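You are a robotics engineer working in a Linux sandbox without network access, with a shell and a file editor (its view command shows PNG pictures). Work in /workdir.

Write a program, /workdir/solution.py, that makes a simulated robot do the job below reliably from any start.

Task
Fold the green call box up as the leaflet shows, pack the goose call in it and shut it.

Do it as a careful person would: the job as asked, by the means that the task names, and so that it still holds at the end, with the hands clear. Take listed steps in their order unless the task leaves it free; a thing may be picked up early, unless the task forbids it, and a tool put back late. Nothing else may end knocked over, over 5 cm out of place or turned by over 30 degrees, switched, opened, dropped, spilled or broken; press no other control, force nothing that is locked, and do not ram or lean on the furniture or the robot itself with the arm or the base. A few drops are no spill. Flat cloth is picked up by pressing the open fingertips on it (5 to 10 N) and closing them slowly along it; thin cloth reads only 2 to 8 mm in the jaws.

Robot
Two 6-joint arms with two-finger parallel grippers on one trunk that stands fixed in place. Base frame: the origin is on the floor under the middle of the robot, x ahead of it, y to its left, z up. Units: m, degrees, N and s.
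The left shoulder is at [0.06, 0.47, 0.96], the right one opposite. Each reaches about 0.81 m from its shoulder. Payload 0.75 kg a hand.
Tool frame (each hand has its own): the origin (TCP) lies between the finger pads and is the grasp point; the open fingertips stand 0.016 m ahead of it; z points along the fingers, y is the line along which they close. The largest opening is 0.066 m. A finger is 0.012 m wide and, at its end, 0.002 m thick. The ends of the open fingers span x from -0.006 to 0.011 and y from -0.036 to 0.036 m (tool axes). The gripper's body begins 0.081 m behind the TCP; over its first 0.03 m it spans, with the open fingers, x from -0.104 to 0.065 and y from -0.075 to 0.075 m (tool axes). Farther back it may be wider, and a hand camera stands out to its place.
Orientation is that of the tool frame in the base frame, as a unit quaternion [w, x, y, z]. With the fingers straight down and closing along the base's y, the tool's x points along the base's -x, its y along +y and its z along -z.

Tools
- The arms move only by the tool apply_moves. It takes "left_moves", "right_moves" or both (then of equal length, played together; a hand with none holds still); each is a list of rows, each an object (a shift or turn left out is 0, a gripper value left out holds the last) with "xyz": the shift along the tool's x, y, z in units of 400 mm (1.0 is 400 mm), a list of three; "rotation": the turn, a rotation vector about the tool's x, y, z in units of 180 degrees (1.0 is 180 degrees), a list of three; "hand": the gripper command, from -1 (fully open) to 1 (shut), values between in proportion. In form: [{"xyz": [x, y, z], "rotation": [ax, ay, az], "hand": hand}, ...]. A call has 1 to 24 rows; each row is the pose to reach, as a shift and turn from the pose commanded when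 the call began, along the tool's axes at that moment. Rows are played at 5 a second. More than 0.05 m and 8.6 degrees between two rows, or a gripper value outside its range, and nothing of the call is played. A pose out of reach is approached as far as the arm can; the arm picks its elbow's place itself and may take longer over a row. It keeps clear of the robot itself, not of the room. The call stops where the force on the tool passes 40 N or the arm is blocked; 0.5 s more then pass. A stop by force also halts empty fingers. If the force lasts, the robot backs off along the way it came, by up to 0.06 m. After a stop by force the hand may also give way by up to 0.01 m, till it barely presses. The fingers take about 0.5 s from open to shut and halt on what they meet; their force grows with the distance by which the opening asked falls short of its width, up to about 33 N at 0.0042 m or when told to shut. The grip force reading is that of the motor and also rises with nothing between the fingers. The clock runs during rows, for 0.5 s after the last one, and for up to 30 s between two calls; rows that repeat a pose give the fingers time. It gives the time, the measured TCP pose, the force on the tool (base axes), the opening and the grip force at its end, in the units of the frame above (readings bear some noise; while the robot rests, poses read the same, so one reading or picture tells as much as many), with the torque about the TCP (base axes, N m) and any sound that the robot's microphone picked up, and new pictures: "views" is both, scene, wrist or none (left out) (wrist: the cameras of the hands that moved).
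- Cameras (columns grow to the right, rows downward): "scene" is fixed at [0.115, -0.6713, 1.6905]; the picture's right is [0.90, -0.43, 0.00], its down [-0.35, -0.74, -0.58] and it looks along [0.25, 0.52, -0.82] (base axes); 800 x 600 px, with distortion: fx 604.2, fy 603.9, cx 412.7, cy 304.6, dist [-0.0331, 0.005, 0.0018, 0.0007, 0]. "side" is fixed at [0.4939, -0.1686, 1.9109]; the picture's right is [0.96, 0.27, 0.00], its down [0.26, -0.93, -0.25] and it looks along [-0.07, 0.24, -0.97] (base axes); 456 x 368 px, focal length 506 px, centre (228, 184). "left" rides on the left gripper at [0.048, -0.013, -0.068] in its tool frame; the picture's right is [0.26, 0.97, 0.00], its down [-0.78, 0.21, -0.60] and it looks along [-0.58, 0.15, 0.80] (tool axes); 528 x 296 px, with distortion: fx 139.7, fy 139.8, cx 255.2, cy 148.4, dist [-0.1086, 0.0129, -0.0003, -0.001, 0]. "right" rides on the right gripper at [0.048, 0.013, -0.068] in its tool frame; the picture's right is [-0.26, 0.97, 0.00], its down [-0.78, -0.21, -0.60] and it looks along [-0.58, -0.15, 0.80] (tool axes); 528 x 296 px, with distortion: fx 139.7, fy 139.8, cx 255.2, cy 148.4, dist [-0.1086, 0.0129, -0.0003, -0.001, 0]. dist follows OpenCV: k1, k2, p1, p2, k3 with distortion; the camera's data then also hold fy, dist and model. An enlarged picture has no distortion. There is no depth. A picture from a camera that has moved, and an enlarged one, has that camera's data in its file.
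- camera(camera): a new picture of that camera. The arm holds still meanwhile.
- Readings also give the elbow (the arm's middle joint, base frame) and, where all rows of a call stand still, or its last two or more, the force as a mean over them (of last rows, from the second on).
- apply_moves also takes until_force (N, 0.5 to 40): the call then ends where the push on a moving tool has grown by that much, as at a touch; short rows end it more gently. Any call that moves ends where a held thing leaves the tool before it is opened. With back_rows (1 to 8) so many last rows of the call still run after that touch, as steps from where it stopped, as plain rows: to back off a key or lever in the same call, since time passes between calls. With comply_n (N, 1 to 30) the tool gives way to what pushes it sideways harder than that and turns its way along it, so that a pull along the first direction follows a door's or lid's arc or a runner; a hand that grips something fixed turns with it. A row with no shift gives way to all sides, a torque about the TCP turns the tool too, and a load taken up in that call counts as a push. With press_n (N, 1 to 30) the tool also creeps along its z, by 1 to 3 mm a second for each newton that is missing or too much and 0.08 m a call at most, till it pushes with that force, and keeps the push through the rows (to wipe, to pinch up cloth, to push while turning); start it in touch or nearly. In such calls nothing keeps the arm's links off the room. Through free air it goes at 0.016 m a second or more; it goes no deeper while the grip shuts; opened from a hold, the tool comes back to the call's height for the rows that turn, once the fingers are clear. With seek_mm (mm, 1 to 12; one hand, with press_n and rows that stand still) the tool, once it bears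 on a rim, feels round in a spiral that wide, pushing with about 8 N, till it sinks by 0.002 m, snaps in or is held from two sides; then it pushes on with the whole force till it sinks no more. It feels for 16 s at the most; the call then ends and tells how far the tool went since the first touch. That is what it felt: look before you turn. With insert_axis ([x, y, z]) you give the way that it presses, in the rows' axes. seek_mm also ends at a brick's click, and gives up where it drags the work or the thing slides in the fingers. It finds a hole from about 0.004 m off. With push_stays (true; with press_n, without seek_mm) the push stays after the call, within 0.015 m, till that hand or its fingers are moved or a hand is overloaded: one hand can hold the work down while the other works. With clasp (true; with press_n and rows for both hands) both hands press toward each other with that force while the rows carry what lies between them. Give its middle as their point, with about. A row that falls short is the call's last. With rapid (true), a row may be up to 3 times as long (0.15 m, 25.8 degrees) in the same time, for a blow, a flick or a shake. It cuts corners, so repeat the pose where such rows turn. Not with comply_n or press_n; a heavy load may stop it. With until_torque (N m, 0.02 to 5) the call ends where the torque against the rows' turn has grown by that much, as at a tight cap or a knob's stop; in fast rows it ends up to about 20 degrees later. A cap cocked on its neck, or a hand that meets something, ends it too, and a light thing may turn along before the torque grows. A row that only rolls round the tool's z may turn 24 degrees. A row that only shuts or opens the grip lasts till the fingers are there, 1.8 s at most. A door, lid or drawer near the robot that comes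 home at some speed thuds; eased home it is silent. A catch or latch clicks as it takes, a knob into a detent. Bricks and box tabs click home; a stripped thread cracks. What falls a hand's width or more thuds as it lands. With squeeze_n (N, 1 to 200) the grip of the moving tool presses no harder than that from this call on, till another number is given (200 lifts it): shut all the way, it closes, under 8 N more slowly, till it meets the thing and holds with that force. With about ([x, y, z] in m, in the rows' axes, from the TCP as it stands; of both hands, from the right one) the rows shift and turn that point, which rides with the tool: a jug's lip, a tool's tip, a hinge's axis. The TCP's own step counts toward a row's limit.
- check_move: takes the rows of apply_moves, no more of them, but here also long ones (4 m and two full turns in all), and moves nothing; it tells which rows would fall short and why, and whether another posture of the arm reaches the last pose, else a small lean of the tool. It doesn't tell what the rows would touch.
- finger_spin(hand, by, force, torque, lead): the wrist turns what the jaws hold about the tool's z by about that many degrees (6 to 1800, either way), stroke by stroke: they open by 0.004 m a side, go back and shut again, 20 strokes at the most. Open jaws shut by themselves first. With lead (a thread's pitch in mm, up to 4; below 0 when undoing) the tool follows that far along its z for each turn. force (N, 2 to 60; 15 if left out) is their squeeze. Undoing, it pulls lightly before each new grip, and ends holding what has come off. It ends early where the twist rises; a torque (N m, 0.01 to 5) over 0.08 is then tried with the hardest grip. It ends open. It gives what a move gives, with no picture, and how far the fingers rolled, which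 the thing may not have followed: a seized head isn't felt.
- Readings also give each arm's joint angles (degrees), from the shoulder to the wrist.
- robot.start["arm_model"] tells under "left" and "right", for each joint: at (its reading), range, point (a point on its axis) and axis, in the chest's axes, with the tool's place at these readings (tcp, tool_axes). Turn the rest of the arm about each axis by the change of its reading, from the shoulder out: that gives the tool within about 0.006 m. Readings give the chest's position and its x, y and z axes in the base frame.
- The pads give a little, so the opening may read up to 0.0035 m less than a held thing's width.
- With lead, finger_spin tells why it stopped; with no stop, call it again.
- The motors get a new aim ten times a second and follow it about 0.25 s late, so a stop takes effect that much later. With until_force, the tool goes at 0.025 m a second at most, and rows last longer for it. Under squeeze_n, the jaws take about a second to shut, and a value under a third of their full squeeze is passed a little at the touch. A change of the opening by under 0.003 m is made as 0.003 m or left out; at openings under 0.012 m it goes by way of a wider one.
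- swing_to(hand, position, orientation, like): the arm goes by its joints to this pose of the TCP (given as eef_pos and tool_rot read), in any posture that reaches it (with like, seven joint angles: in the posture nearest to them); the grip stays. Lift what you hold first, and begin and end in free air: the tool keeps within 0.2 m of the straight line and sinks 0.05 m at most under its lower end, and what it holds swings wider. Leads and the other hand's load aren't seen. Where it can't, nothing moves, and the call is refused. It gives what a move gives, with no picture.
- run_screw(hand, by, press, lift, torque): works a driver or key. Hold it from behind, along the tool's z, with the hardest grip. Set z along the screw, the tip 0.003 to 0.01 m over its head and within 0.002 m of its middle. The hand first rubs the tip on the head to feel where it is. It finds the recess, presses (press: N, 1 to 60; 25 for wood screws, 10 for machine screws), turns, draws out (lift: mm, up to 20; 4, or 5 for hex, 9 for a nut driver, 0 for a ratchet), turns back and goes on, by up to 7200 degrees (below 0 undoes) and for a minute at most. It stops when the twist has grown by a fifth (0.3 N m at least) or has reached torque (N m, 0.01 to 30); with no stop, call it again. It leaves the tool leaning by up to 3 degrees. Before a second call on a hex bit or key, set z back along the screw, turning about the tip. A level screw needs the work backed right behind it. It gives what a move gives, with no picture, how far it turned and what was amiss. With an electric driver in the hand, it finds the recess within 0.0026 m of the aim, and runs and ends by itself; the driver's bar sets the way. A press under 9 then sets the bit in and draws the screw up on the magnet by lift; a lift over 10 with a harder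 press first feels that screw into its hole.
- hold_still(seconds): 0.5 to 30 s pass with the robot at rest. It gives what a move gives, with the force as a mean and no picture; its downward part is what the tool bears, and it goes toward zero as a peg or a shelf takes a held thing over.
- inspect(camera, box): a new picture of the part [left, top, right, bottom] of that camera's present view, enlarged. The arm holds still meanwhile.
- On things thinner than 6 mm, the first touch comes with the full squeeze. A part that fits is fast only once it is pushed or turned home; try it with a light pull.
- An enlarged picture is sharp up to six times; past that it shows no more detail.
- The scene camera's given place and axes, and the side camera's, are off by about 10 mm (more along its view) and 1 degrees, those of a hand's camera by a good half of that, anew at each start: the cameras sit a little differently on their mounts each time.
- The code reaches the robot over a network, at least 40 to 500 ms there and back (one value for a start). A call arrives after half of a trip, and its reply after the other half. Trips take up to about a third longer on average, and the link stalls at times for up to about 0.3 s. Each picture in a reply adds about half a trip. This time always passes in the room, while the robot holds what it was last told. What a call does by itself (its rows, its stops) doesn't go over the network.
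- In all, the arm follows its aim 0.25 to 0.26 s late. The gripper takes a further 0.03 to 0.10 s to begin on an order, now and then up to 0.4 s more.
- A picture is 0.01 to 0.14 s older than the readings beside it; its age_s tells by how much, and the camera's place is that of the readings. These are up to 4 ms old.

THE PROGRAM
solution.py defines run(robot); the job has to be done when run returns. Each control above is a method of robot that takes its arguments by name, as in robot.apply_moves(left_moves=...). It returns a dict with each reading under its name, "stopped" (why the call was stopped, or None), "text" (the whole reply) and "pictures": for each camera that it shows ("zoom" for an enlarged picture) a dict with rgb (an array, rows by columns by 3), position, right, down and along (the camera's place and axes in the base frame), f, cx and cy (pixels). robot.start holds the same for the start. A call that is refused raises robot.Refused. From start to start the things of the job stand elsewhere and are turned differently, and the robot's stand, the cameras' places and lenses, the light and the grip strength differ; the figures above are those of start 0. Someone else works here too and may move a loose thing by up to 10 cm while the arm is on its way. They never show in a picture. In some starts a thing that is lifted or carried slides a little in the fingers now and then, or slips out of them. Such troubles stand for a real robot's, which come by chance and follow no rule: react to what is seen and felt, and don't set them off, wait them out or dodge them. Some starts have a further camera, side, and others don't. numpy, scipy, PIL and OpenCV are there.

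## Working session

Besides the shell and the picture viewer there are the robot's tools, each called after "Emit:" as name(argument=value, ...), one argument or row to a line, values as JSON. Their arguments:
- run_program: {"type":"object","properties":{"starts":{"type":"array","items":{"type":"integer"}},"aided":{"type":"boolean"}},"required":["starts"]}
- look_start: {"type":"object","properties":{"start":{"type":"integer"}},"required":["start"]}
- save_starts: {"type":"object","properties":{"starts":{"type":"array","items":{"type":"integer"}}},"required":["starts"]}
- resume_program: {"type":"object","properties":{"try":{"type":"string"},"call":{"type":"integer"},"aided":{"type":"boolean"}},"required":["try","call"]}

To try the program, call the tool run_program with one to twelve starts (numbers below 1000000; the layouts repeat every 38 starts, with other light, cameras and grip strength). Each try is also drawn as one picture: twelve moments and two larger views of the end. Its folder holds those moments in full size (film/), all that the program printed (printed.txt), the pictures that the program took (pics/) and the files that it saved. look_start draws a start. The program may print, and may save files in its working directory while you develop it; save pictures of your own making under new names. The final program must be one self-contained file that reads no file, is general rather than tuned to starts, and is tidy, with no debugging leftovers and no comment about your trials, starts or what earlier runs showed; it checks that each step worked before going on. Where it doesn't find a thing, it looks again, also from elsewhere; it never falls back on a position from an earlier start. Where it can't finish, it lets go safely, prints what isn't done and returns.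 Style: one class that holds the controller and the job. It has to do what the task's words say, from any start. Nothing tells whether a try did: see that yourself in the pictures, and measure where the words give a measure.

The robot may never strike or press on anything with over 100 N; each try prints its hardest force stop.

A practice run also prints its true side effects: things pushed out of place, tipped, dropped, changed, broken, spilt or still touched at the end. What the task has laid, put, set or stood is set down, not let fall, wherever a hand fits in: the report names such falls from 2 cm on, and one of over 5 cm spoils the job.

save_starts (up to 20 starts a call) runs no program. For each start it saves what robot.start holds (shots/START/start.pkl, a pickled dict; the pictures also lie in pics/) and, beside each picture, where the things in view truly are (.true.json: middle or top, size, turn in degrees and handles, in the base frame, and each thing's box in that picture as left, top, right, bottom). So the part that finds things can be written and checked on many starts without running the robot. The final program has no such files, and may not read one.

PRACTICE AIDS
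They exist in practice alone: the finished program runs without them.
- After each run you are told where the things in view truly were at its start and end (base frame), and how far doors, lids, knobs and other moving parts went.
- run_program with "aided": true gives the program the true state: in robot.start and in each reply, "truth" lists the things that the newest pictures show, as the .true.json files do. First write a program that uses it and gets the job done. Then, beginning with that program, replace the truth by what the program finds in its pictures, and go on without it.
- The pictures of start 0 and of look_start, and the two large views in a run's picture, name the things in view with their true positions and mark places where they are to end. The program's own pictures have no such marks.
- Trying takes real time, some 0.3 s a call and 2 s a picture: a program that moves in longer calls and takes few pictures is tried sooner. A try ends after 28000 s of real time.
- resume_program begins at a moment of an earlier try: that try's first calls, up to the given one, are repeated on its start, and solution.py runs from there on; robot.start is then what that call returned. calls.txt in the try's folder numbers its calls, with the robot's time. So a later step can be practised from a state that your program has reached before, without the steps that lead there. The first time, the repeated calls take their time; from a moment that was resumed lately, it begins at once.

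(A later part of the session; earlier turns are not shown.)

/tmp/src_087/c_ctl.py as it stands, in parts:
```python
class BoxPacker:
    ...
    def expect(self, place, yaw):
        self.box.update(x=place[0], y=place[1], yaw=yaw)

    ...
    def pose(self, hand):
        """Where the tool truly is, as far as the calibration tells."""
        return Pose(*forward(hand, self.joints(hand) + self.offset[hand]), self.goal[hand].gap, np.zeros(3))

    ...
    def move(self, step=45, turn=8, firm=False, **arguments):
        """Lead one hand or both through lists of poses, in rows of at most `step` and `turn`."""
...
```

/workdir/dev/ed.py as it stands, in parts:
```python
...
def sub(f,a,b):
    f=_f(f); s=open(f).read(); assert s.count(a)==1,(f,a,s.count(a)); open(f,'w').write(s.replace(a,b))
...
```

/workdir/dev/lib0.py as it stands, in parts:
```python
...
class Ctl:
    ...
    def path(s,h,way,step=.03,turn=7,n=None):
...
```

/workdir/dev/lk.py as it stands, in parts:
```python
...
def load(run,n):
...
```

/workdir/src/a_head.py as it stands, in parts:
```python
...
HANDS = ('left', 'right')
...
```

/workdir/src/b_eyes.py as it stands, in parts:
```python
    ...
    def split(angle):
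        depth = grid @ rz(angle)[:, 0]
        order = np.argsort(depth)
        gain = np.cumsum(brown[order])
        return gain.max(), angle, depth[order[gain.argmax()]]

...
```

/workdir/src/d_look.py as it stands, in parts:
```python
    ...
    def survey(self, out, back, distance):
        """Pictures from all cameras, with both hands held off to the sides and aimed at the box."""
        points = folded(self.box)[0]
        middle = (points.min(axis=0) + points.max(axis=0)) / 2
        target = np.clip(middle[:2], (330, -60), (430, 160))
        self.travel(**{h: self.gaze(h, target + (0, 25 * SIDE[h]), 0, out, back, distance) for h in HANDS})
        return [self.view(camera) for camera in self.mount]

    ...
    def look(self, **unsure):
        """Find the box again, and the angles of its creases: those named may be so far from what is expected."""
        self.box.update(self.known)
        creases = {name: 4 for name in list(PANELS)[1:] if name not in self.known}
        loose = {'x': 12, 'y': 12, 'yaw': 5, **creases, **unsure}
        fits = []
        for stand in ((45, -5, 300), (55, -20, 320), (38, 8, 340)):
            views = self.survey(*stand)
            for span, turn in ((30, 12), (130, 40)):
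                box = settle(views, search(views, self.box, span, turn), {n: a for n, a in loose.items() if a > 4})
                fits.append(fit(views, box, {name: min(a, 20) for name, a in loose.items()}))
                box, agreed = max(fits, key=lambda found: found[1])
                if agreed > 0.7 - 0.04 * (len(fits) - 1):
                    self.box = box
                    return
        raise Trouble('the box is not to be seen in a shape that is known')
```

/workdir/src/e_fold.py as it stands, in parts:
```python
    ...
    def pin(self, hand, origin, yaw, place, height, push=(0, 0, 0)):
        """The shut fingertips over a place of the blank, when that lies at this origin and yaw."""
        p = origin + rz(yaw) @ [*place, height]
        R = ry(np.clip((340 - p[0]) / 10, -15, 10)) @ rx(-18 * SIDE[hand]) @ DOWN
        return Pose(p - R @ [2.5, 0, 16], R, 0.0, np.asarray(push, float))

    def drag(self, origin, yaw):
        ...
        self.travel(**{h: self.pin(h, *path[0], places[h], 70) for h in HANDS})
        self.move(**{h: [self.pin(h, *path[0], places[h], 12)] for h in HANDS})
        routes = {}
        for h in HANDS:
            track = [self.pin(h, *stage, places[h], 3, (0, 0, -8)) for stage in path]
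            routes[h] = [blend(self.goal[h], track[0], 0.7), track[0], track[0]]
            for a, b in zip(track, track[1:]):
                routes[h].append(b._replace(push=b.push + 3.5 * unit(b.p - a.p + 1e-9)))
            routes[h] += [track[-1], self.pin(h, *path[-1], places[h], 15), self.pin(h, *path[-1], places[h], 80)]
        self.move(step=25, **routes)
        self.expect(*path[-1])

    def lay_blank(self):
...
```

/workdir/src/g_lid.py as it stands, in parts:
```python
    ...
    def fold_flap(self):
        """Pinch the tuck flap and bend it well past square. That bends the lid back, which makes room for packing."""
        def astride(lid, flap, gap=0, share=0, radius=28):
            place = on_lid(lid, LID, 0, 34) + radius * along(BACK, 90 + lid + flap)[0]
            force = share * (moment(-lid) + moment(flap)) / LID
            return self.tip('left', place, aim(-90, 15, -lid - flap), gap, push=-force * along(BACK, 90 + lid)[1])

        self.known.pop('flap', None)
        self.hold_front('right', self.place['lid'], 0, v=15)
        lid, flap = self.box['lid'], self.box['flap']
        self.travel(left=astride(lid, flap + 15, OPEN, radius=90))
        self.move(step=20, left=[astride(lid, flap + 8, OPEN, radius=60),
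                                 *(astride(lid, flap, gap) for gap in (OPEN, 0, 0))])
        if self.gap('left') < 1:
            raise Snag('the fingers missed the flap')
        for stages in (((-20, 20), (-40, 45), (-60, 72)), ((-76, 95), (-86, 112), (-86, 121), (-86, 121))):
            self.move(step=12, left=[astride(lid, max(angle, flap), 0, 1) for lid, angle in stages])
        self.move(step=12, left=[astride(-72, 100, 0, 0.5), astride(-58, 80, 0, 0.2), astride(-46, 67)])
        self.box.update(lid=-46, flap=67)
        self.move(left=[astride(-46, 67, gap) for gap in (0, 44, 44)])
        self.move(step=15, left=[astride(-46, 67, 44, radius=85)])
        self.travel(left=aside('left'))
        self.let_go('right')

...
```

```bash
cd /workdir && cat src/b_eyes.py
```

```text
# A picture: the camera's place, axes and lens, and how green, light and orange each pixel is beside the table.
View = namedtuple('View', 'p R lens green light orange')


def view_of(picture):
    rgb = cv2.GaussianBlur(np.asarray(picture['rgb'], np.float32), (0, 0), 0.6)
    least = rgb.min(axis=2)
    r, g, b = np.moveaxis(rgb / np.median(rgb[least >= np.percentile(least, 85)], axis=0), 2, 0)
    dist = picture.get('dist')
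    lens = (picture['f'], picture.get('fy', picture['f']), picture['cx'] - 0.5, picture['cy'] - 0.5,
            *(np.zeros(5) if dist is None else dist))
    orange = np.minimum((r - b) / (r + 0.1) - 0.24, (r - g) / (r + 0.1) - 0.03)
    return View(1000 * np.array(picture['position']), np.column_stack([picture[k] for k in ('right', 'down', 'along')]),
                lens, g - 0.7 * r - 0.3 * b, (r + g + b) / 3, orange)


def project(view, points):
    """The pixels of points; those outside the lens's field land far off the picture."""
    fx, fy, cx, cy, k1, k2, p1, p2, k3 = view.lens
    x, y, z = np.moveaxis((points - view.p) @ view.R, -1, 0)
    z = np.maximum(z, np.hypot(x, y) / 4 + 1e-6)
    x, y = x / z, y / z
    r = x * x + y * y
    grow = 1 + r * (k1 + r * (k2 + r * k3)) if k2 > 0 else 1 + np.minimum(r, 1) * (k1 + np.minimum(r, 1) * k2)
    return np.stack([fx * (x * grow + 2 * p1 * x * y + p2 * (r + 2 * x * x)) + cx,
                     fy * (y * grow + p1 * (r + 2 * y * y) + 2 * p2 * x * y) + cy], -1)


def outward(view, points, directions):
    """The pixels of points on an outline, and the outline's normals there."""
    pixels = project(view, points)
    way = project(view, points + directions) - pixels
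    return pixels, way[:, ::-1] * [1, -1] / (np.linalg.norm(way, axis=1)[:, None] + 1e-9)


def sample(image, pixels, outside=0.0):
    return map_coordinates(image, [pixels[..., 1], pixels[..., 0]], order=1, cval=outside)


def evidence(view):
    """1 where a pixel shows card, -1 where it shows what lies behind, 0 where the dark robot may hide either."""
    return np.where(view.green > 0.1, 1, np.where(view.light > 0.45, -1, 0)).astype(np.float32)


def seen_side(view, points, normals):
    return points + 1.5 * normals * np.sign(((view.p - points) * normals).sum(axis=1))[:, None]


def silhouette(shape, pixels):
    mask = np.zeros(shape, np.uint8)
    for panel in range(len(RIMS)):
        cv2.fillPoly(mask, [np.round(16 * pixels[OWNER == panel]).astype(np.int32)], 1, shift=4)
    return mask


def search(views, box, span, turn):
    """The place and yaw, up to `span` and `turn` from those given, at which the box covers the most green."""
    place, steps = placement(box)[0], np.arange(-span - 300, span + 301, 5.0)
    grid = place + np.stack(np.meshgrid(steps, steps, 0), -1)[:, :, 0]
    maps = [sample(evidence(view), project(view, grid)) for view in views]

    def match(yaw):
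        points, score = folded({**box, 'yaw': yaw})[0], 0
        for view, seen in zip(views, maps):
            shadow = view.p + (points - view.p) * (view.p[2] - place[2]) / np.maximum(view.p[2] - points[:, 2:], 20)
            shape = silhouette((121, 121), (shadow - place)[:, :2] / 5 + 60)
            score += cv2.matchTemplate(seen, np.float32(shape), cv2.TM_CCORR)
        _, best, _, at = cv2.minMaxLoc(score)
        return best, *(place[:2] + 5 * np.array(at) - span), wrap(yaw)

    _, x, y, yaw = max(map(match, box['yaw'] + np.arange(-turn, turn + 1, 4)))
    return {**box, 'x': x, 'y': y, 'yaw': yaw}


def overlap(views, maps, box):
    """How well the box's silhouette covers the green and keeps off the rest, as an area at the box (mm2)."""
    points, _, normals = folded(box)
    return sum(m[silhouette(m.shape, project(view, seen_side(view, points, normals))) > 0].sum()
               * (np.linalg.norm(placement(box)[0] - view.p) / view.lens[0])**2 for view, m in zip(views, maps))


def settle(views, box, loose):
    """Vary the loose values one by one, each by up to its allowance, for the best overlap.

    No crease is tried past square, where its panel would vanish in the silhouette of the others.
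    """
    maps = [evidence(view) for view in views]
    for share in (1, 0.3):
        for name, allowance in loose.items():
            span, steps = share * allowance, np.linspace(-1, 1, 9)
            most = max(box[name], 90) if name in PANELS else np.inf
            trials = [{**box, name: min(box[name] + span * t, most)} for t in steps]
            scores = [overlap(views, maps, trial) for trial in trials] - max(150, 4 * span) * np.abs(steps)
            box = trials[np.argmax(scores)]
    return box


def edges(view, box, reach):
    """Where the card's outline shows against something light, within `reach` pixels of where it is expected.

    Gives the rim points' numbers, the pixels found and the outline's normals there, and how many were looked for.
    """
    points, directions, normals = folded(box)
    points = seen_side(view, points, normals)
    pixels, out = outward(view, points, directions)
    mask = silhouette(view.green.shape, pixels).astype(np.float32)
    before, after = (sample(mask, pixels[:, None] + s * np.array([2, 3.5, 5])[:, None] * out[:, None], 0.5).mean(axis=1)
                     for s in (-1, 1))
    chosen = np.flatnonzero((np.abs(before - after) > 0.9) & (RIM[:, 6] == 0))
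    out, offsets = (out * np.sign(before - after)[:, None])[chosen], np.arange(-reach - 4, reach + 4.1, 0.5)
    lines = pixels[chosen, None] + offsets[:, None] * out[:, None]
    middle, nearness = len(offsets) // 2, 1 - 0.3 * np.abs(offsets[8:-8]) / reach
    found, hidden = [], 0
    for i, n, green, light in zip(chosen, out, sample(view.green, lines, np.nan), sample(view.light, lines)):
        hidden += not (green[middle + 6] > 0.1 or light[middle + 6] > 0.45)
        fall = np.nan_to_num(green[5:-11] - green[11:-5]) * (light[14:-2] > 0.45) * nearness
        j = fall.argmax() + 8
        high, low = green[j - 8:j - 4].mean(), green[j + 5:j + 9].mean()
        if fall.max() > 0.06 and high - low > 0.09 and low < 0.08:
            share = np.clip((green[j - 5:j + 6] - low) / (high - low), -0.2, 1.2)
            found.append([i, *(pixels[i] + (offsets[j - 5] - 0.25 + 0.5 * share.sum()) * n), *n])
    found = np.array(found).reshape(-1, 5)
    return found[:, 0].astype(int), found[:, 1:3], found[:, 3:], len(chosen) - hidden


def fit(views, box, loose, reaches=(10, 6, 3, 2)):
    """Fit the loose values to the card's outline in all views; gives the state and the share of outline that agrees."""
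    names, allowance = list(loose), np.array(list(loose.values()), float)
    x = np.zeros(len(names))

    def state(x):
        return {**box, **{name: box[name] + change for name, change in zip(names, x * allowance)}}

    def misses(x):
        points, _, normals = folded(state(x))
        return np.concatenate([((project(view, seen_side(view, points[i], normals[i])) - pixels) * out).sum(axis=1)
                               for view, (i, pixels, out, _) in zip(views, found)])

    for reach in reaches:
        found = [edges(view, state(x), reach) for view in views]
        miss = misses(x)
        slope = np.column_stack([(misses(x + 0.001 * e) - miss) / 0.001 for e in np.eye(len(x))])
        step = np.zeros(len(x))
        for _ in range(8):
            weight = 1 / ((reach / 3)**2 + (miss + slope @ step)**2) / 3
            sureness = slope.T @ (weight[:, None] * slope) + np.eye(len(x))
            step = -np.linalg.solve(sureness, slope.T @ (weight * miss) + x)
        x = x + step
    agreed = (np.abs(misses(x)) < 1.5).sum() / max(30, sum(f[3] for f in found))
    return state(x), agreed


def calls_in(view):
    """Every orange patch of the call's size in a view, as its misfit, centre and heading."""
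    grid = np.stack(np.meshgrid(np.arange(120, 820, 2.0), np.arange(-620, 520, 2.0), TABLE + 16), -1)[:, :, 0]
    pixels, disc = project(view, grid), cv2.getStructuringElement(cv2.MORPH_ELLIPSE, (7, 7))
    light = sample(view.light, pixels)
    mask = cv2.morphologyEx(np.uint8((sample(view.orange, pixels) > 0.06) & (light > 0.13)), cv2.MORPH_CLOSE, disc)
    clear = (light > 0.3) | (sample(view.green, pixels) > 0.06)
    found = []
    for contour in cv2.findContours(mask, cv2.RETR_EXTERNAL, cv2.CHAIN_APPROX_SIMPLE)[0]:
        if not 400 < cv2.contourArea(contour) < 2500:
            continue
        patch = cv2.drawContours(np.zeros_like(mask), [contour], 0, 1, -1)
        points = grid[patch > 0]
        axes = np.linalg.eigh(np.cov(points[:, :2].T))[1]
        low, high = np.percentile(points[:, :2] @ axes, (0.5, 99.5), axis=0)
        centre = np.r_[axes @ (low + high) / 2, TABLE + 16]
        slant = np.abs((view.p - centre)[:2] @ axes) / (view.p - centre)[2]
        misfit = np.abs(high - low - [32 * np.hypot(1, slant[0]), 128 + 22 * slant[1]]).sum()
        around = cv2.dilate(patch, disc, iterations=2) > cv2.dilate(patch, disc)
        found.append((misfit + 60 * (1 - clear[around].mean()) + 5 * slant.sum(), centre,
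                      np.degrees(np.arctan2(axes[1, 1], axes[0, 1]))))
    return found


def table_edge(views):
    """The inward normal and the offset of the line that best parts the brown floor from the table's near side."""
    grid = np.stack(np.meshgrid(np.arange(200, 650, 5.0), np.arange(-350, 351, 5.0), TABLE), -1).reshape(-1, 3)
    brown = 0
    for view in views:
        pixels = project(view, grid)
        brown += (sample(view.light, pixels) > 0.25) * np.sign(sample(view.orange, pixels) + 0.12)

    def split(angle):
        depth = grid @ rz(angle)[:, 0]
        order = np.argsort(depth)
        gain = np.cumsum(brown[order])
        return gain.max(), angle, depth[order[gain.argmax()]]

    _, angle, offset = max(map(split, range(-60, 61, 3)))
    return rz(angle)[:, 0], offset


def mounted(camera, mount, joints):
    """The place and axes of a camera: a hand's camera rides on the tool."""
    tcp, tool = forward(camera, joints) if camera in HANDS else (np.zeros(3), np.eye(3))
    return tcp + tool @ mount[0], tool @ mount[1]


def on_fingers(views, mount):
    """The mount of a hand's camera, shifted so that the open fingers show where they do in all its views."""
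    points, directions = np.moveaxis(np.array(
        [(start + t * np.array(way), -s * sense * np.array(way)) for s in (1, -1) for start, way, sense, steps in (
            ((-1.5, 33 * s, 16), (-0.338, 0.089 * s, -1), 1, range(3, 28, 2)),
            ((8.2, 35.1 * s, 16), (0.203, 0.428 * s, -1), -1, range(3, 28, 2)),
            ((0, 33 * s, 16), (1, 0, 0), -1, range(1, 6))) for t in steps]), 1, 0)
    view, light = views[0]._replace(p=mount[0], R=mount[1]), np.percentile([v.light for v in views], 80, axis=0)
    shifts = np.stack(np.meshgrid(*[np.arange(-30, 31, 2.0)] * 3), -1).reshape(-1, 3)
    pixels, out = project(view, points - shifts[:, None]), outward(view, points, directions)[1]
    contrast = sum(s * sample(np.clip(light, 0.3, 0.6), pixels + 3 * s * out, 0.45) for s in (1, -1))
    view = view._replace(p=view.p + shifts[contrast.sum(axis=1).argmax()])
    for reach in (5, 3, 2):
        pixels, out = outward(view, points, directions)
        lines = pixels[:, None] + np.arange(-reach, reach + 0.1, 0.25)[:, None] * out[:, None]
        rise = sample(light, lines + out[:, None]) - sample(light, lines - out[:, None])
        found = lines[np.arange(len(lines)), rise.argmax(axis=1)]
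        best = least_squares(lambda p: ((project(view._replace(p=p), points) - found) * out).sum(axis=1),
                             view.p, loss='soft_l1', f_scale=0.5)
        view = view._replace(p=best.x)
    return view.p, view.R


def adjust(box, shots, offset, mount):
    """The blank's place, the joints' offsets and the cameras' mounts that best explain all shots of the blank.

    A hand's camera may only swivel about the fingertips. Also gives by how many pixels the worst shot is still off.
    """
    def moved(camera, d):
        (p, R), tips = mount[camera], np.array([2.5, 0, 16])
        if camera in HANDS:
            return tips + turn_by(0.4 * d[3:]) @ (p - tips) + 0.15 * d[:3], turn_by(0.4 * d[3:]) @ R
        return p + 12 * d[:3], turn_by(d[3:]) @ R

    def unpack(x):
        return ({**box, 'x': box['x'] + 50 * x[0], 'y': box['y'] + 50 * x[1], 'yaw': box['yaw'] + 10 * x[2]},
                {h: offset[h] + 4 * d for h, d in zip(HANDS, x[3:15].reshape(2, 6))},
                {camera: moved(camera, d) for camera, d in zip(mount, x[15:].reshape(-1, 6))})

    def misses(x):
        blank, offsets, mounts = unpack(x)
        points, _, normals = folded(blank)
        for camera, q, view, (i, pixels, out, _) in shots:
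            p, R = mounted(camera, mounts[camera], q + offsets[camera] if camera in HANDS else None)
            view = view._replace(p=p, R=R)
            yield ((project(view, seen_side(view, points[i], normals[i])) - pixels) * out).sum(axis=1)

    x = least_squares(lambda x: np.concatenate([*(m / 2 for m in misses(x)), x]), np.zeros(15 + 6 * len(mount)),
                      loss='soft_l1', ftol=1e-5).x
    return *unpack(x), max(np.median(np.abs(m)) for m in misses(x))
```

```bash
cd /workdir && for n in 120 122 124 126; do echo "--- $n"; awk '/FAILED-shut/{p=1} p' runs/087_start$n/out.txt | cut -c1-170 | awk 'NR<=22 || /look|==/'; done; echo; grep -A9 "^TRY" runs/087_start121/out.txt | grep "TRY\|got\|stopped" | cut -c1-200
```

```text
--- 120
FAILED-shut
== failedshut call 371 t=725
#372 L[-98 -2 161] e[-2 -2 -1] g0.0 R[11 130 90] e[1 0 0] g0.0 |
#373 L[-106 -29 112] e[-0 0 -1] g0.0 R[10 93 74] e[0 -1 -1] g0.0 |
#374 R[8 94 65] e[-2 0 -1] g0.0 F[-3 3 26] |
#375 L[56 -31 181] e[-3 -2 -1] g0.0 F[-8 15 0] | B=89 Lid=-15 T=45 box=(357,19,742,2)
#376 L[173 -35 126] e[-7 -5 -1] g0.0 F[-14 18 3] | B=87 Lid=-69 T=31 box=(357,19,741,2)
#377 L[66 -30 233] e[-1 -0 1] g0.0 | B=89 Lid=-23 T=50
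#378 R[9 93 68] e[-1 -1 2] g0.0 |
#379 R[11 93 80] e[1 -1 2] g0.0 |
#380 R[8 155 118] e[-1 1 0] g0.0 |
#381 L[15 225 198] e[1 -1 -2] R[2 226 199] e[-1 -0 -0] | Lw=90 T=63 box=(362,23,741,4) call=(367,18,759,-85)
  look 0.72 [-2.9 -0.0 0.7] {'right wing': (117, 96)}
#386 L[7 359 205] e[-0 2 1] R[-80 15 126] e[1 -0 1] |
#387 R[-51 17 32] e[0 2 -1] g2.0 | F=90 Lid=-22 box=(362,23,741,5)
#388 R[-51 16 31] e[0 0 -2] g2.0 F[-0 0 22] | box=(360,21,742,2) call=(365,16,759,-88)
#389 L[11 33 204] e[-1 -1 -0] |
#390 L[63 21 186] e[-7 -12 10] g2.1 | B=90 Lt=91 Lid=-19 T=65 box=(372,13,741,-1) call=(376,8,759,-91) the right forearm leant on something, up to 17 N
#391 L[137 35 139] e[5 1 -1] g2.0 | F=89 Lid=-70 T=83 box=(365,21,741,2) call=(370,16,759,-87)
#392 L[129 36 79] e[-5 2 -13] g2.0 F[11 -15 -3] | B=89 Lid=-101 T=134 box=(365,22,741,3) call=(370,17,759,-87)
#393 L[116 35 163] e[3 1 5] g2.0 F[14 -15 -2] | B=91 Lid=-54 T=75 box=(365,22,742,3)
#394 L[111 35 161] e[-2 1 3] F[11 -13 -1] | T=70
  look 0.75 [-2.9 -1.2 0.2] {'right wing': (111, 96)}
  look 0.80 [-3.7 -0.9 0.1] {'lid': (130, 92), 'flap': (95, 88), 'left wing': (96, 90), 'right wing': (115, 96)}
== shut call 430 t=850
--- 122
FAILED-shut
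== failedshut call 342 t=729
#343 L[-100 -3 160] e[-4 -3 -1] g0.0 R[9 130 89] e[-1 0 -1] g0.0 |
#344 L[-106 -30 110] e[-0 -1 -1] g0.0 R[10 94 74] e[0 0 -1] g0.0 |
#345 R[8 95 65] e[-2 1 -1] g0.0 F[-4 3 27] |
#346 L[54 -32 182] e[-3 -3 -0] g0.0 F[-9 16 -2] | B=89 Lbe=89 Lid=-14 T=44
#347 L[173 -35 127] e[-6 -6 -1] g0.0 F[-14 17 1] | B=87 Lid=-68 T=31
#348 L[65 -31 236] e[-2 -1 4] g0.0 | B=89 Lid=-23 T=49 call=(362,13,759,-89)
#349 R[9 94 66] e[-1 0 -0] g0.0 | Ri=87 Rt=92 T=50 box=(358,18,742,1) call=(363,13,760,-89)
#350 R[10 93 78] e[0 -1 0] g0.0 | B=90 Lid=-22 Ri=85 Rt=94 box=(359,20,741,0) call=(363,15,759,-90)
#351 R[10 154 117] e[0 0 -1] g0.0 |
#352 L[11 224 199] e[-1 -1 -1] R[5 226 199] e[-1 0 -1] |
  look 0.73 [-1.0 0.9 -0.5] {}
#356 L[-23 358 205] e[1 -1 1] R[-82 14 125] e[-1 -1 0] |
#357 R[-52 16 31] e[0 1 -2] g2.0 | box=(359,21,741,0) call=(364,15,759,-90)
#358 R[-52 14 31] e[-1 -1 -2] g2.0 F[3 -8 17] | F=90 box=(359,20,741,0) call=(363,14,759,-90)
#359 L[23 32 221] e[-2 -2 1] | box=(359,20,742,0) call=(364,14,759,-90)
#360 L[74 33 180] e[1 -1 0] g2.0 | Lid=-21 T=52
#361 L[133 33 137] e[1 -1 -3] g2.0 | Lid=-62 T=75 box=(359,20,741,0)
#362 L[133 36 83] e[-2 2 -9] g2.0 F[12 -15 0] | Lid=-92 T=126 box=(358,21,741,1) call=(363,16,759,-89)
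#363 L[113 36 157] e[0 2 -0] g2.0 F[13 -13 1] | B=89 Lid=-46 T=68 box=(358,21,742,1)
#364 L[111 34 158] e[-2 0 -0] F[13 -12 -3] | box=(358,21,741,1)
  look 0.83 [-1.8 0.3 -0.8] {}
  look 0.79 [-3.2 -0.0 0.2] {'lid': (130, 92)}
== shut call 398 t=857
--- 124
FAILED-shut
== failedshut call 401 t=793
#402 L[-100 1 166] e[-5 1 3] g0.0 R[10 128 91] e[0 -2 1] g0.0 |
#403 L[-107 -28 114] e[-1 1 1] g0.0 R[11 93 75] e[1 -1 0] g0.0 |
#404 R[9 95 65] e[-1 1 -1] g0.0 F[-1 -0 23] | Rt=95 box=(359,14,742,1)
#405 L[56 -33 183] e[-3 -3 -0] g0.0 | B=89 Lid=-16 T=48
#406 L[173 -36 128] e[-6 -6 1] g0.0 F[-12 16 2] | B=87 Lid=-68 T=30
#407 L[67 -30 235] e[-0 -0 2] g0.0 | B=89 Lid=-22 T=50 box=(359,14,741,1)
#408 R[9 93 67] e[-0 -1 1] g0.0 |
#409 R[10 93 80] e[0 -1 2] g0.0 |
#410 R[10 155 115] e[0 1 -2] g0.0 |
#411 L[17 228 199] e[1 2 -1] R[2 225 199] e[-0 -1 -1] | T=64 box=(366,23,741,6) call=(369,17,759,95)
  look 0.88 [-4.9 1.4 0.8] {'left wing': (104, 94)}
#416 L[20 357 206] e[1 1 2] R[-82 14 128] e[-1 -1 3] | Ri=84
#417 R[-53 16 31] e[-1 1 -2] g1.9 | B=90 F=90 Ri=85
#418 R[-50 17 31] e[1 2 -2] g1.9 F[-6 12 21] | box=(364,17,741,0) call=(367,10,759,89)
#419 L[12 32 205] e[-0 -2 1] |
#420 L[71 34 177] e[2 0 1] g1.9 | F=91 T=65 box=(365,17,741,0) the right forearm leant on something, up to 11 N
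#421 L[136 35 135] e[4 1 -4] g1.9 | B=89 Lid=-63 T=76
#422 L[134 38 81] e[-1 4 -11] g1.9 F[11 -13 -0] | B=90 F=90 Lid=-94 T=127 box=(364,18,741,1) call=(367,12,759,90)
#423 L[115 37 158] e[2 3 -0] g1.9 F[13 -12 1] | Lid=-47 T=68 box=(364,18,742,1) call=(367,12,759,89)
#424 L[111 34 158] e[-2 0 0] F[12 -14 -2] | box=(365,18,742,1)
  look 0.88 [-5.3 0.3 0.6] {}
  look 0.86 [-6.0 1.1 0.7] {'flap': (93, 88), 'right wing': (101, 95)}
== shut call 460 t=922
--- 126
FAILED-shut
== failedshut call 357 t=775
#358 L[-98 -2 160] e[-3 -2 -0] g0.0 R[10 131 89] e[0 1 -1] g0.0 |
#359 L[-105 -29 111] e[1 0 0] g0.0 R[10 94 74] e[0 0 -1] g0.0 |
#360 R[8 94 67] e[-1 0 1] g0.0 F[-3 3 28] |
#361 L[57 -31 181] e[-2 -2 -1] g0.0 | Lid=-15 T=46 box=(355,19,742,1)
#362 L[175 -35 125] e[-6 -6 -0] g0.0 F[-15 17 2] | Lid=-69 T=32 box=(355,19,741,1)
#363 L[66 -29 234] e[-0 -0 2] g0.0 | Lid=-25 T=50 call=(357,11,759,-89)
#364 R[10 93 67] e[-0 -1 1] g0.0 | box=(356,21,742,1) call=(358,13,759,-89)
#365 R[10 93 78] e[0 -0 -0] g0.0 | Lid=-23 Rt=95 box=(357,22,741,-1) call=(358,14,759,-90)
#366 R[11 154 117] e[1 -0 -1] g0.0 |
#367 L[14 226 200] e[2 0 0] R[6 225 200] e[-0 -1 0] | Lid=-25 T=57 box=(358,24,741,1) call=(359,16,759,-90)
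  look 0.71 [-4.7 -0.8 -0.4] {'flap': (62, 57), 'left wing': (88, 94)}
#372 L[-10 356 205] e[2 -1 1] R[-81 14 125] e[0 -1 0] | B=90 Ri=85
#373 R[-52 14 30] e[-0 -1 -3] g1.8 | F=90 Lt=91 Lid=-24 Rt=94 box=(357,24,741,0)
#374 R[-56 11 30] e[-5 -4 -3] g1.8 F[3 -10 17] | box=(358,22,742,0) call=(359,14,759,-90)
#375 L[25 32 209] e[1 -2 1] |
#376 L[77 35 173] e[-0 1 -1] g1.8 | B=89 Lid=-25 T=62 call=(360,14,759,-90)
#377 L[132 35 132] e[1 1 -8] g1.8 F[-13 12 0] | Lid=-62 T=74 box=(359,22,741,0)
#378 L[133 37 83] e[-2 2 -9] g1.8 F[13 -15 0] | B=90 Lid=-91 T=124 box=(358,22,741,1)
#379 L[112 35 154] e[-1 1 -3] g1.8 F[13 -15 1] | B=89 Lid=-46 T=67 box=(358,22,742,0)
#380 L[111 35 156] e[-2 1 -2] | box=(358,22,741,0)
  look 0.85 [-6.4 -1.2 0.5] {'left wing': (89, 94)}
  look 0.71 [-6.9 0.5 0.2] {'lid': (123, 92)}
== shut call 416 t=912

TRY 90 0 -24
  got Grasp(centre=array([ 578.83594922, -269.88398906,  756.        ]), heading=np.float64(88.71306083262304), lean=0, roll=-24) 33.099999999999994
TRY -90 0 24
  got Grasp(centre=array([ 583.81930249, -275.03061232,  756.        ]), heading=np.float64(-88.5148070198062), lean=0, roll=24) 33.300000000000004
TRY 90 0 -16
  got Grasp(centre=array([ 584.36698678, -256.92073238,  756.        ]), heading=np.float64(89.19378848974922), lean=0, roll=-16) 33.099999999999994
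TRY 20 -32 -12
  got Grasp(centre=array([ 541.3878338 , -282.57413309,  756.        ]), heading=np.float64(19.74852535138018), lean=-32, roll=-12) 30.200000000000003
TRY 20 -48 -24
  got Grasp(centre=array([ 546.0474895 , -275.85502058,  756.        ]), heading=np.float64(20.2476171811752), lean=-48, roll=-24) 29.1
TRY 200 40 24
  got Grasp(centre=array([ 529.46517307, -289.32987669,  756.        ]), heading=np.float64(197.75672873989691), lean=40, roll=24) 32.7
TRY 90 0 0
  got Grasp(centre=array([ 538.72521584, -279.59969951,  756.        ]), heading=np.float64(90.4209508781417), lean=0, roll=0) 31.0
```

```bash
cd /workdir && python3 - <<'P'
import pickle,glob,re
for d in sorted(glob.glob('runs/08[0-7]*')):
    try: L=pickle.load(open(d+'/log.pkl','rb'))
    except Exception as e: continue
    for l in L:
        r=l[3]; t=r.get('text','')
        for line in t.split('\n'):
            if 'leant' in line or 'touched' in line or 'bump' in line:
                w=[f for f in l[6]['where'] if f not in('call','play','move','attempt','run','<module>','main')]
                print(d[5:],l[0],w[-3:],line[:120], [round(x) for x in (l[6]['box']['x'],l[6]['box']['y'],l[6]['box']['yaw'])])
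P
cat src/f_sides.py
```

```text
087_start120 390 ['shut_lid', 'open_lid', 'fold_flap'] the right forearm leant on something, up to 17 N [358, 18, 0]
087_start124 420 ['shut_lid', 'open_lid', 'fold_flap'] the right forearm leant on something, up to 11 N [358, 18, 0]

    # ---------------------------------------------------------------- the ears and the side walls

    def pinch(self, height, gap, v=30):
        """The right hand astride the front wall."""
        return self.tip('right', (-51.5, v, height), aim(90), gap)

    def turn_box(self):
        """Take the box by its front wall and slide it round, so that each hand faces one of its sides."""
        self.travel(right=self.pinch(100, 44))
        self.move(step=15, right=[self.pinch(28, 44), self.pinch(28, 0), self.pinch(28, 0)])
        (first, start), route = (self.origin, self.yaw), []
        for t in np.linspace(0, 1, 17)[1:]:
            self.expect(first + t**2 * (self.place['ears'] - first), (1 - t) * start)
            route.append(self.pinch(28, 0))
        self.move(right=route)
        self.move(step=15, right=[self.pinch(28, 0), self.pinch(28, 30), self.pinch(100, 30)])

    def box_placed(self):
        self.look()
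        return self.off_place('ears') < 20 and abs(wrap(self.yaw)) < 6

    def press_base(self, hand, v=15):
        """Hold the box down with the shut fingertips on its base."""
        def stick(height, force=0):
            return self.tip(hand, (-8, v, height), aim(180, 5, -9), push=(0, 0, -force))

        self.travel(**{hand: stick(110)})
        self.move(step=25, **{hand: [stick(14)]})
        self.move(step=4, **{hand: [stick(3, 12)]})

    def fold_ear(self, hand, end):
        def stick(angle, share=1.0, clear=0):
            up, inward = np.array([-end * sind(angle), cosd(angle), 0]), np.array([-end * cosd(angle), -sind(angle), 0])
            R = rz(end * 14 * max(0, angle - 60) / 95) @ aim(-90, 52)
            return self.tip(hand, [end * 53, 95, 15] + 32 * up - (3.5 + clear) * inward, R,
                            push=inward * share * 0.28 * moment(max(angle, 0)) / 32)

        start = stick(-25, clear=26)
        self.move(**{hand: [start._replace(p=start.p + rz(self.yaw) @ [0, 45 * SIDE[hand], 10]), start]})
        for angles in ((0, 20, 40, 60), (80, 100, 120), (135, 147, 156)):
            self.move(step=8, **{hand: [stick(a) for a in angles]})
        self.wait(10)
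        self.move(step=8, **{hand: [stick(a, max(0, a - 90) / 70) for a in (140, 120, 100, 80)]})
        self.move(**{hand: [self.shifted(hand, (0, 75, 12))]})

    def fold_ears(self, hand):
        self.travel(**{hand: self.tip(hand, (70, 190, 80), aim(-90, 52))})
        self.press_base(OTHER[hand])
        for end in (BACK, FRONT):
            self.fold_ear(hand, end)
        self.box.update({'front': 72, 'back': 69, hand + ' front ear': 103, hand + ' back ear': 96})
        self.move(**{hand: [self.shifted(hand, (0, 0, 90))], OTHER[hand]: [self.shifted(OTHER[hand], (0, 0, 110))]})

    def ears_in(self, hand):
        self.look(front=15, back=15, **{hand + ' front ear': 100, hand + ' back ear': 100})
        return min(self.box[hand + ' front ear'], self.box[hand + ' back ear']) > 75

    def laid_across(self, hand, u, v, w, force=0, lean=62):
        """The shut fingers laid across the top of a side wall."""
        return self.tip(hand, (u, v, w), aim(0, lean), push=(0, 0, -force))

    def grip_front(self, hand, height, gap, force=0, tilt=0, v=40, ahead=0):
        """A hand astride the front wall, out of the other hand's way; `tilt` raises the box's far side."""
        edge = np.array([0, 98.3, 0])
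        return self.tip(hand, edge + rx(-tilt) @ ([-51.5 - ahead, v, height] - edge), aim(90, 0.55 * v + tilt), gap,
                        push=(0, 0, -force))

    def hold_front(self, hand, origin, yaw, v=40):
        """Take the box by its front wall, slide it to a place and hold it down there."""
        if SIDE[hand] * self.origin[1] < -90:  # too far off for this hand
            self.hold_front(OTHER[hand], origin, yaw, v)
            self.let_go(OTHER[hand])
        grip = partial(self.grip_front, hand, v=v)
        self.travel(**{hand: grip(125, 50, ahead=30), OTHER[hand]: aside(OTHER[hand])})
        self.move(step=15, **{hand: [grip(80, 50), *(grip(33, gap) for gap in (50, 0, 0))]})
        if self.gap(hand) < 1:
            raise Snag('the fingers missed the front wall')
        self.expect(origin, yaw)
        self.move(step=10, turn=3, **{hand: [grip(35, 0), grip(33, 0, 10)]})

    def let_go(self, hand):
        stages = ((0, 0, 0), (0, 0, 30), (0, 45, 30), (-30, 90, 30))
        self.move(step=15, **{hand: [self.shifted(hand, (u, 0, w), gap) for u, w, gap in stages]})

    def raise_back(self):
        """Press the back wall upright by its right ear: where it sags, its left ear stands in the way of the side."""
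        on_ear = partial(self.laid_across, 'right')
        self.travel(right=on_ear(-10, 125, 110), left=aside('left'))
        self.move(right=[on_ear(24, 76, 72)])
        self.move(step=4, right=[on_ear(21, 76, 60, 3), on_ear(7, 76, 48, 6)])
        self.move(right=[on_ear(10, 76, 70), on_ear(-10, 125, 110)])

    def roll_side(self, hand):
        """Raise the outer wall and roll the inner wall over the ears: one finger backs the one, one leads the other."""
        other = OTHER[hand]

        def finger(point, lean, gap=0, push=(0, 0, 0), which=-1):
            R = rx(-lean) @ aim(back=np.clip(lean, 0, 30) / 3 - 25)
            return self.tip(hand, np.add(point, (3, 0, 0)), R, gap, which, push)

        def lead(*stages):
            self.move(step=12, **{hand: [finger(on_inner_wall(outer, inner, radius), lean, gap, 2 * across(inner)[1])
                                         for outer, inner, radius, lean, gap in stages]})

        def backing(outer, clear=3):
            up, inward = across(outer)
            return finger([0, 98.3, 1.5] + 42 * up - clear * inward, 56, OPEN, which=1)

        if self.box[hand + ' outer'] < 25:
            self.travel(**{hand: finger((0, 265, 70), 47)})
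            self.move(step=15, turn=3, **{other: [self.grip_front(other, 33, 0, 2, 13)],
                                          hand: [finger((0, 255, 18), 47)]})
            self.move(step=15, **{hand: [finger((0, 205, 18), 47)]})
            self.move(turn=3, **{other: [self.grip_front(other, 33, 0), self.grip_front(other, 33, 0, 10)]})
            lead((22, 30, 38, 50, 0), (35, 48, 38, 50, 0), (52, 75, 38, 50, 30), (65, 98, 38, 52, 62))
            lead((78, 118, 39, 54, 63), (90, 135, 40, 54, 63), (90, 165, 42, 35, 57))
        else:
            self.travel(**{hand: finger((0, 200, 50), 56, OPEN, which=1)})
            self.move(step=12, **{hand: [backing(70, 25), backing(70), backing(86)]})
            lead((90, 165, 42, 35, 57))
        lead((90, 185, 42, 22, 52), (90, 200, 42, 11, 47))
        lead((90, 225, 42, 0, 37), (90, 245, 42, -7, 26))
        self.box.update(front=89, back=87, **{hand + ' ' + name: angle for name, angle in LOCKED_SIDE.items()})

    def seat_tab(self, hand):
        """Pinch the rolled side shut, then slide down it with a light grip till the tab clicks into its slot.

        The tab drags over the base on its way, so the hand leans out while it closes: that lifts the inner wall.
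        """
        def astride(height, gap=0, lean=0, force=0):
            return self.tip(hand, (4, 92, height), rx(-lean) @ aim(back=-25), gap, push=(0, 0, -force))

        for _ in range(3):
            gaps = np.linspace(self.gap(hand), 8, 6)[1:]
            closing = [astride(28 + k / 2, gap, 2.5 * k - 5) for k, gap in enumerate(gaps)]
            self.move(squeeze_n=FULL_GRIP, **{hand: closing + [astride(30, 0, 4), astride(30, 0, 2)]})
            if self.gap(hand) < 11:
                self.move(squeeze_n=10, **{hand: [astride(29)] * 3})
                with suppress(Snag):
                    slide = [astride(27, 0, -1, 9), astride(16, 0, -3, 9)]
                    self.move(step=2, firm=True, again='left the tool', **{hand: slide})
                if 'click' in self.sounds:
                    break
            gap = self.gap(hand) + 5
            self.move(**{hand: [self.shifted(hand, (0, 0, 0), gap)] * 2 + [astride(27, gap, -7)]})
        gap = 30 if 'click' in self.sounds else OPEN
        self.move(step=15, squeeze_n=FULL_GRIP, **{hand: [astride(22, gap)] * 2 + [astride(120, gap)]})

    def press_side(self, hand):
        """Press on top of the rolled side, so that its tab is fully home."""
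        self.move(**{hand: [self.laid_across(hand, -5, 82, 110), self.laid_across(hand, -5, 82, 74)]})
        for force in (8, 14):
            self.move(step=3, **{hand: [self.laid_across(hand, -5, 82, 65, force)] * 2})
            if 'click' in self.sounds:
                break
        self.move(step=20, **{hand: [self.laid_across(hand, -5, 82, 80), self.laid_across(hand, -5, 110, 110)]})

    def lock_side(self, hand):
        if self.box[hand + ' outer'] < 78:
            self.sounds.clear()
            if hand == 'left':
                self.raise_back()
            self.hold_front(OTHER[hand], self.place['sides'], -11 * SIDE[hand])
            self.roll_side(hand)
            self.seat_tab(hand)
            self.let_go(OTHER[hand])
            if 'click' not in self.sounds:
                return
        self.press_side(hand)

    def side_locked(self, hand):
        clicked = 'click' in self.sounds
        self.look(front=15, back=15, **{hand + name: 70 for name in (' outer', ' top', ' inner')[:1 if clicked else 3]})
        if not clicked or self.box[hand + ' outer'] < 78:
            return False
        self.known.update(front=90, back=89, **{hand + ' ' + name: angle for name, angle in LOCKED_SIDE.items()})
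        return True
```

```bash
cd /workdir && cp -r src /tmp/src_088 && cat dev/ed.py && python3 - <<'P'
import sys; sys.path.insert(0,'dev')
from ed import *
sub('src/e_fold.py','''            routes[h] += [track[-1], self.pin(h, *path[-1], places[h], 15), self.pin(h, *path[-1], places[h], 80)]
        self.move(step=25, **routes)
        self.expect(*path[-1])
''','''            routes[h].append(track[-1])
        with suppress(Snag):  # a stroke that is cut short is made up for by the next
            self.move(step=25, **routes)
        reached = min(path, key=lambda stage: sum(
            np.linalg.norm(self.pin(h, *stage, places[h], 3).p - self.pose(h).p) for h in HANDS))
        self.expect(*reached)
        self.move(step=25, **{h: [self.pin(h, *reached, places[h], height) for height in (15, 80)] for h in HANDS})
''')
sub('src/d_look.py','''        for stand in ((45, -5, 300), (55, -20, 320), (38, 8, 340)):
            views = self.survey(*stand)
            for span, turn in ((30, 12), (130, 40)):
''','''        for *stand, widest in ((45, -5, 300, 40), (55, -20, 320, 100), (38, 8, 340, 100)):
            views = self.survey(*stand)
            for span, turn in ((30, 12), (130, widest)):
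''')
sub('src/g_lid.py','''        lid, flap = self.box['lid'], self.box['flap']
''','''        lid, flap = self.box['lid'], min(self.box['flap'], 45)  # leant further, the hand would meet the other arm
''')
P
awk 'length>120' src/*.py; python3 - <<'P'
import pickle,glob
for d in sorted(glob.glob('/workdir/runs/087*')):
    P=pickle.load(open(d+'/pics.pkl','rb')); print(d[-8:],sorted({p['camera'] for p in P}),end='; ')
P
bash dev/sum.sh 087 | grep -v "^  \(cal\|room\|parked\|faced\)" | grep -A14 "start12[5789]\|start13" | cut -c1-250
```

```text
import os
def _f(f): return f if os.path.exists(f) else '/workdir/src/'+f
def sub(f,a,b):
    f=_f(f); s=open(f).read(); assert s.count(a)==1,(f,a,s.count(a)); open(f,'w').write(s.replace(a,b))
def cut(f,a,b,new):
    f=_f(f); s=open(f).read(); i=s.index(a); j=s.index(b,i) if b else len(s); open(f,'w').write(s[:i]+new+s[j:])
start120 ['left', 'right', 'scene', 'side']; start121 ['left', 'right', 'scene', 'side']; start122 ['left', 'right', 'scene', 'side']; start123 ['left', 'right', 'scene', 'side']; start124 ['left', 'right', 'scene', 'side']; start125 ['left', 'right', 'scene', 'side']; start126 ['left', 'right', 'scene', 'side']; start127 ['left', 'right', 'scene', 'side']; start128 ['left', 'right', 'scene', 'side']; start129 ['left', 'right', 'scene', 'side']; start130 ['left', 'right', 'scene', 'side']; start131 ['left', 'right', 'scene', 'side']; runs/087_start125
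  loose 110 box=(342,53,742,93) F=21 Lid=14
  walls 137 box=(346,46,741,93) F=89 Lid=-2 Lfe=-13 Rfe=-13 B=88 Lbe=-13 Rbe=-13 bears 2.7
  earsL 170 F=73 Lfe=103 B=71 Lbe=97
  earsR 194 Rfe=103 Rbe=99
  sideL 222 box=(402,-7,741,-12) F=90 Lo=90 Lfe=90 B=88 Lbe=90 Li=86 Lt=94 #212click tab t82 i97
  sideR 246 box=(403,-1,741,12) Ro=90 Rfe=90 Rbe=90 Rt=94 Ri=85 #236click tab t83 i96 look0.87
  wingL 267 box=(359,11,741,-1) Lw=94 look0.71
  wings 288 box=(359,13,741,0) Rw=97 look0.73
  flap 305 box=(357,17,741,0) Lid=-47 T=64 look0.77
  packed 324 box=(344,24,741,-2) call=(363,8,759,-91) Lid=-43 look0.77
  shut 352 box=(346,22,741,-2) call=(365,7,759,-91) Lid=92 T=88 look0.84{'lid':(128,92)}
  END 
runs/087_start126
  loose 111 box=(340,58,742,90) F=16 Lid=14 #67stop
--
runs/087_start127
  loose 118 box=(344,53,742,96) F=20 Lid=13
  walls 145 box=(346,48,741,96) F=89 Lid=-2 Lfe=-13 Rfe=-13 B=89 Lbe=-16 Rbe=-16 bears 2.9
  earsL 178 F=73 Lfe=103 B=73 Lbe=97
  earsR 202 box=(384,2,741,1) Rfe=103 Rbe=98
  sideL 230 box=(400,0,741,-11) Lo=90 F=90 Lfe=90 B=88 Lbe=90 Li=85 Lt=94 #220click tab t86 i93 look0.88
  sideR 254 box=(400,7,741,12) Ro=90 Rfe=90 Rbe=90 Rt=94 Ri=85 #244click tab t84 i96 look0.82
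  wingL 275 box=(360,16,741,0) Lw=94 look0.76
  wings 296 box=(357,21,741,0) Rw=97 look0.73
  flap 313 box=(358,23,741,1) Lid=-46 T=65
  packed 332 box=(356,22,741,1) call=(360,13,759,-89) look0.85
  shut 360 box=(358,21,741,1) call=(362,11,759,-90) Lid=92 T=88 look0.93{'flap':(78,88)}
  END 
runs/087_start128
  loose 111 box=(341,51,742,95) F=20 Lid=14
  walls 137 box=(344,47,741,95) F=88 Lid=-2 Lfe=-13 Rfe=-13 B=90 Lbe=-20 Rbe=-20 bears 3.1
  earsL 168 box=(390,-5,741,0) F=74 Lfe=103 B=73 Lbe=99
  earsR 191 box=(389,-4,741,0) Rfe=103 Rbe=98
  sideL 218 box=(404,-6,741,-12) F=90 Lo=90 Lfe=90 B=88 Lbe=90 Li=85 Lt=94 #209click tab t83 i97
  sideR 241 box=(403,-1,741,11) Ro=90 Rfe=90 Rbe=90 Rt=94 Ri=86 #232click tab t86 i94
  wingL 261 box=(362,15,741,-1) Lw=95 look0.76
  wings 281 box=(361,16,741,0) Rw=96 look0.69
  flap 297 box=(360,16,741,1) Lid=-47 T=64 look0.86
  packed 315 box=(358,16,741,1) call=(362,9,759,-90) look0.85
  shut 342 box=(360,14,741,0) call=(363,8,759,-90) Lid=92 T=88 look0.78{'lid':(134,92)}
  END 
runs/087_start129
  loose 117 box=(339,52,742,91) F=19 Lid=14
  walls 144 box=(342,47,741,91) F=89 Lid=-2 Lfe=-13 Rfe=-13 B=88 Lbe=-14 Rbe=-14 bears 2.7
  earsL 177 F=73 Lfe=103 B=73 Lbe=97
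  earsR 201 box=(386,1,741,0) Rfe=103 Rbe=98
  sideL 229 box=(403,-4,741,-11) F=90 Lfe=90 B=88 Lbe=90 Lo=90 Li=85 Lt=94 #219click tab t84 i96
  sideR 253 box=(404,2,741,12) Rfe=90 Ro=90 Rbe=90 Rt=93 Ri=86 #243click tab t84 i96
  wingL 274 box=(363,15,741,-1) Lw=92 look0.87
  wings 295 box=(361,18,741,0) Rw=96 look0.84
  flap 312 box=(359,18,741,1) Lid=-48 T=64
  packed 331 box=(358,18,741,0) call=(362,9,759,-89)
  shut 359 box=(359,15,741,1) call=(364,7,759,-89) Lid=92 T=88 Ri=90
  END 
runs/087_start130
  loose 153 box=(338,61,742,90) F=17 Lid=14
  walls 180 box=(341,57,741,90) F=88 Lid=-2 Lfe=-12 Rfe=-12 B=90 Lbe=-20 Rbe=-20 bears 3.0
  earsL 213 box=(382,-8,741,0) F=74 Lfe=103 B=73 Lbe=98
  earsR 237 box=(381,-7,741,0) Rfe=103 Rbe=97
  sideL 265 box=(397,-6,741,-12) F=90 Lfe=90 B=88 Lbe=90 Lo=90 Li=85 Lt=94 #255click tab t84 i96
  sideR 289 box=(398,-2,741,10) Ro=90 Rfe=90 Rbe=90 Ri=85 Rt=94 #279click tab t85 i94
  wingL 310 box=(357,14,741,-1) Lw=98 look0.83
  wings 331 box=(356,14,741,0) Rw=96 look0.81
  flap 348 box=(358,16,741,-1) Lid=-47 T=61
  packed 367 box=(355,15,741,-1) call=(358,8,759,89)
  shut 395 box=(357,13,741,-2) call=(360,6,759,88) Lid=92 T=88 look0.88{'lid':(130,92)}
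  END 
runs/087_start131
  loose 122 box=(338,62,742,89) F=20 Lid=13 #98stop
  walls 149 box=(341,58,741,90) F=89 Lid=-2 Lfe=-14 Rfe=-14 B=90 Lbe=-21 Rbe=-21 bears 3.6
  earsL 182 box=(382,-5,741,0) F=72 Lfe=103 B=74 Lbe=96
  earsR 206 box=(381,-4,741,0) Rfe=103 Rbe=98
  sideL 234 box=(397,-8,741,-12) F=90 Lo=90 Lfe=90 B=89 Lbe=89 Li=85 Lt=94 #224click tab t86 i93
  sideR 258 box=(398,0,741,11) Rt=94 Ro=90 Rfe=90 Rbe=90 Ri=85 #248click tab t86 i94
  wingL 279 box=(355,15,741,0) Lw=96 look0.81
  wings 300 Rw=97 look0.82
  flap 317 box=(355,17,741,1) Lid=-47 T=65 look0.88
  packed 336 box=(353,17,741,1) call=(358,12,759,-89) look0.87
  shut 364 box=(355,15,741,1) call=(360,10,759,-89) Lid=92 T=88 look0.85
  END 
```

```bash
cd /workdir && INJ="{18:'shut',19:'shut',9:'packroll'}" F=3 python3 dev/mk.py s9.py && timeout 500 python3 dev/dry.py 11 | tail -3
```

```text
== shut call 242 t=637
The box is folded, packed and shut.
time 637 calls 242
```

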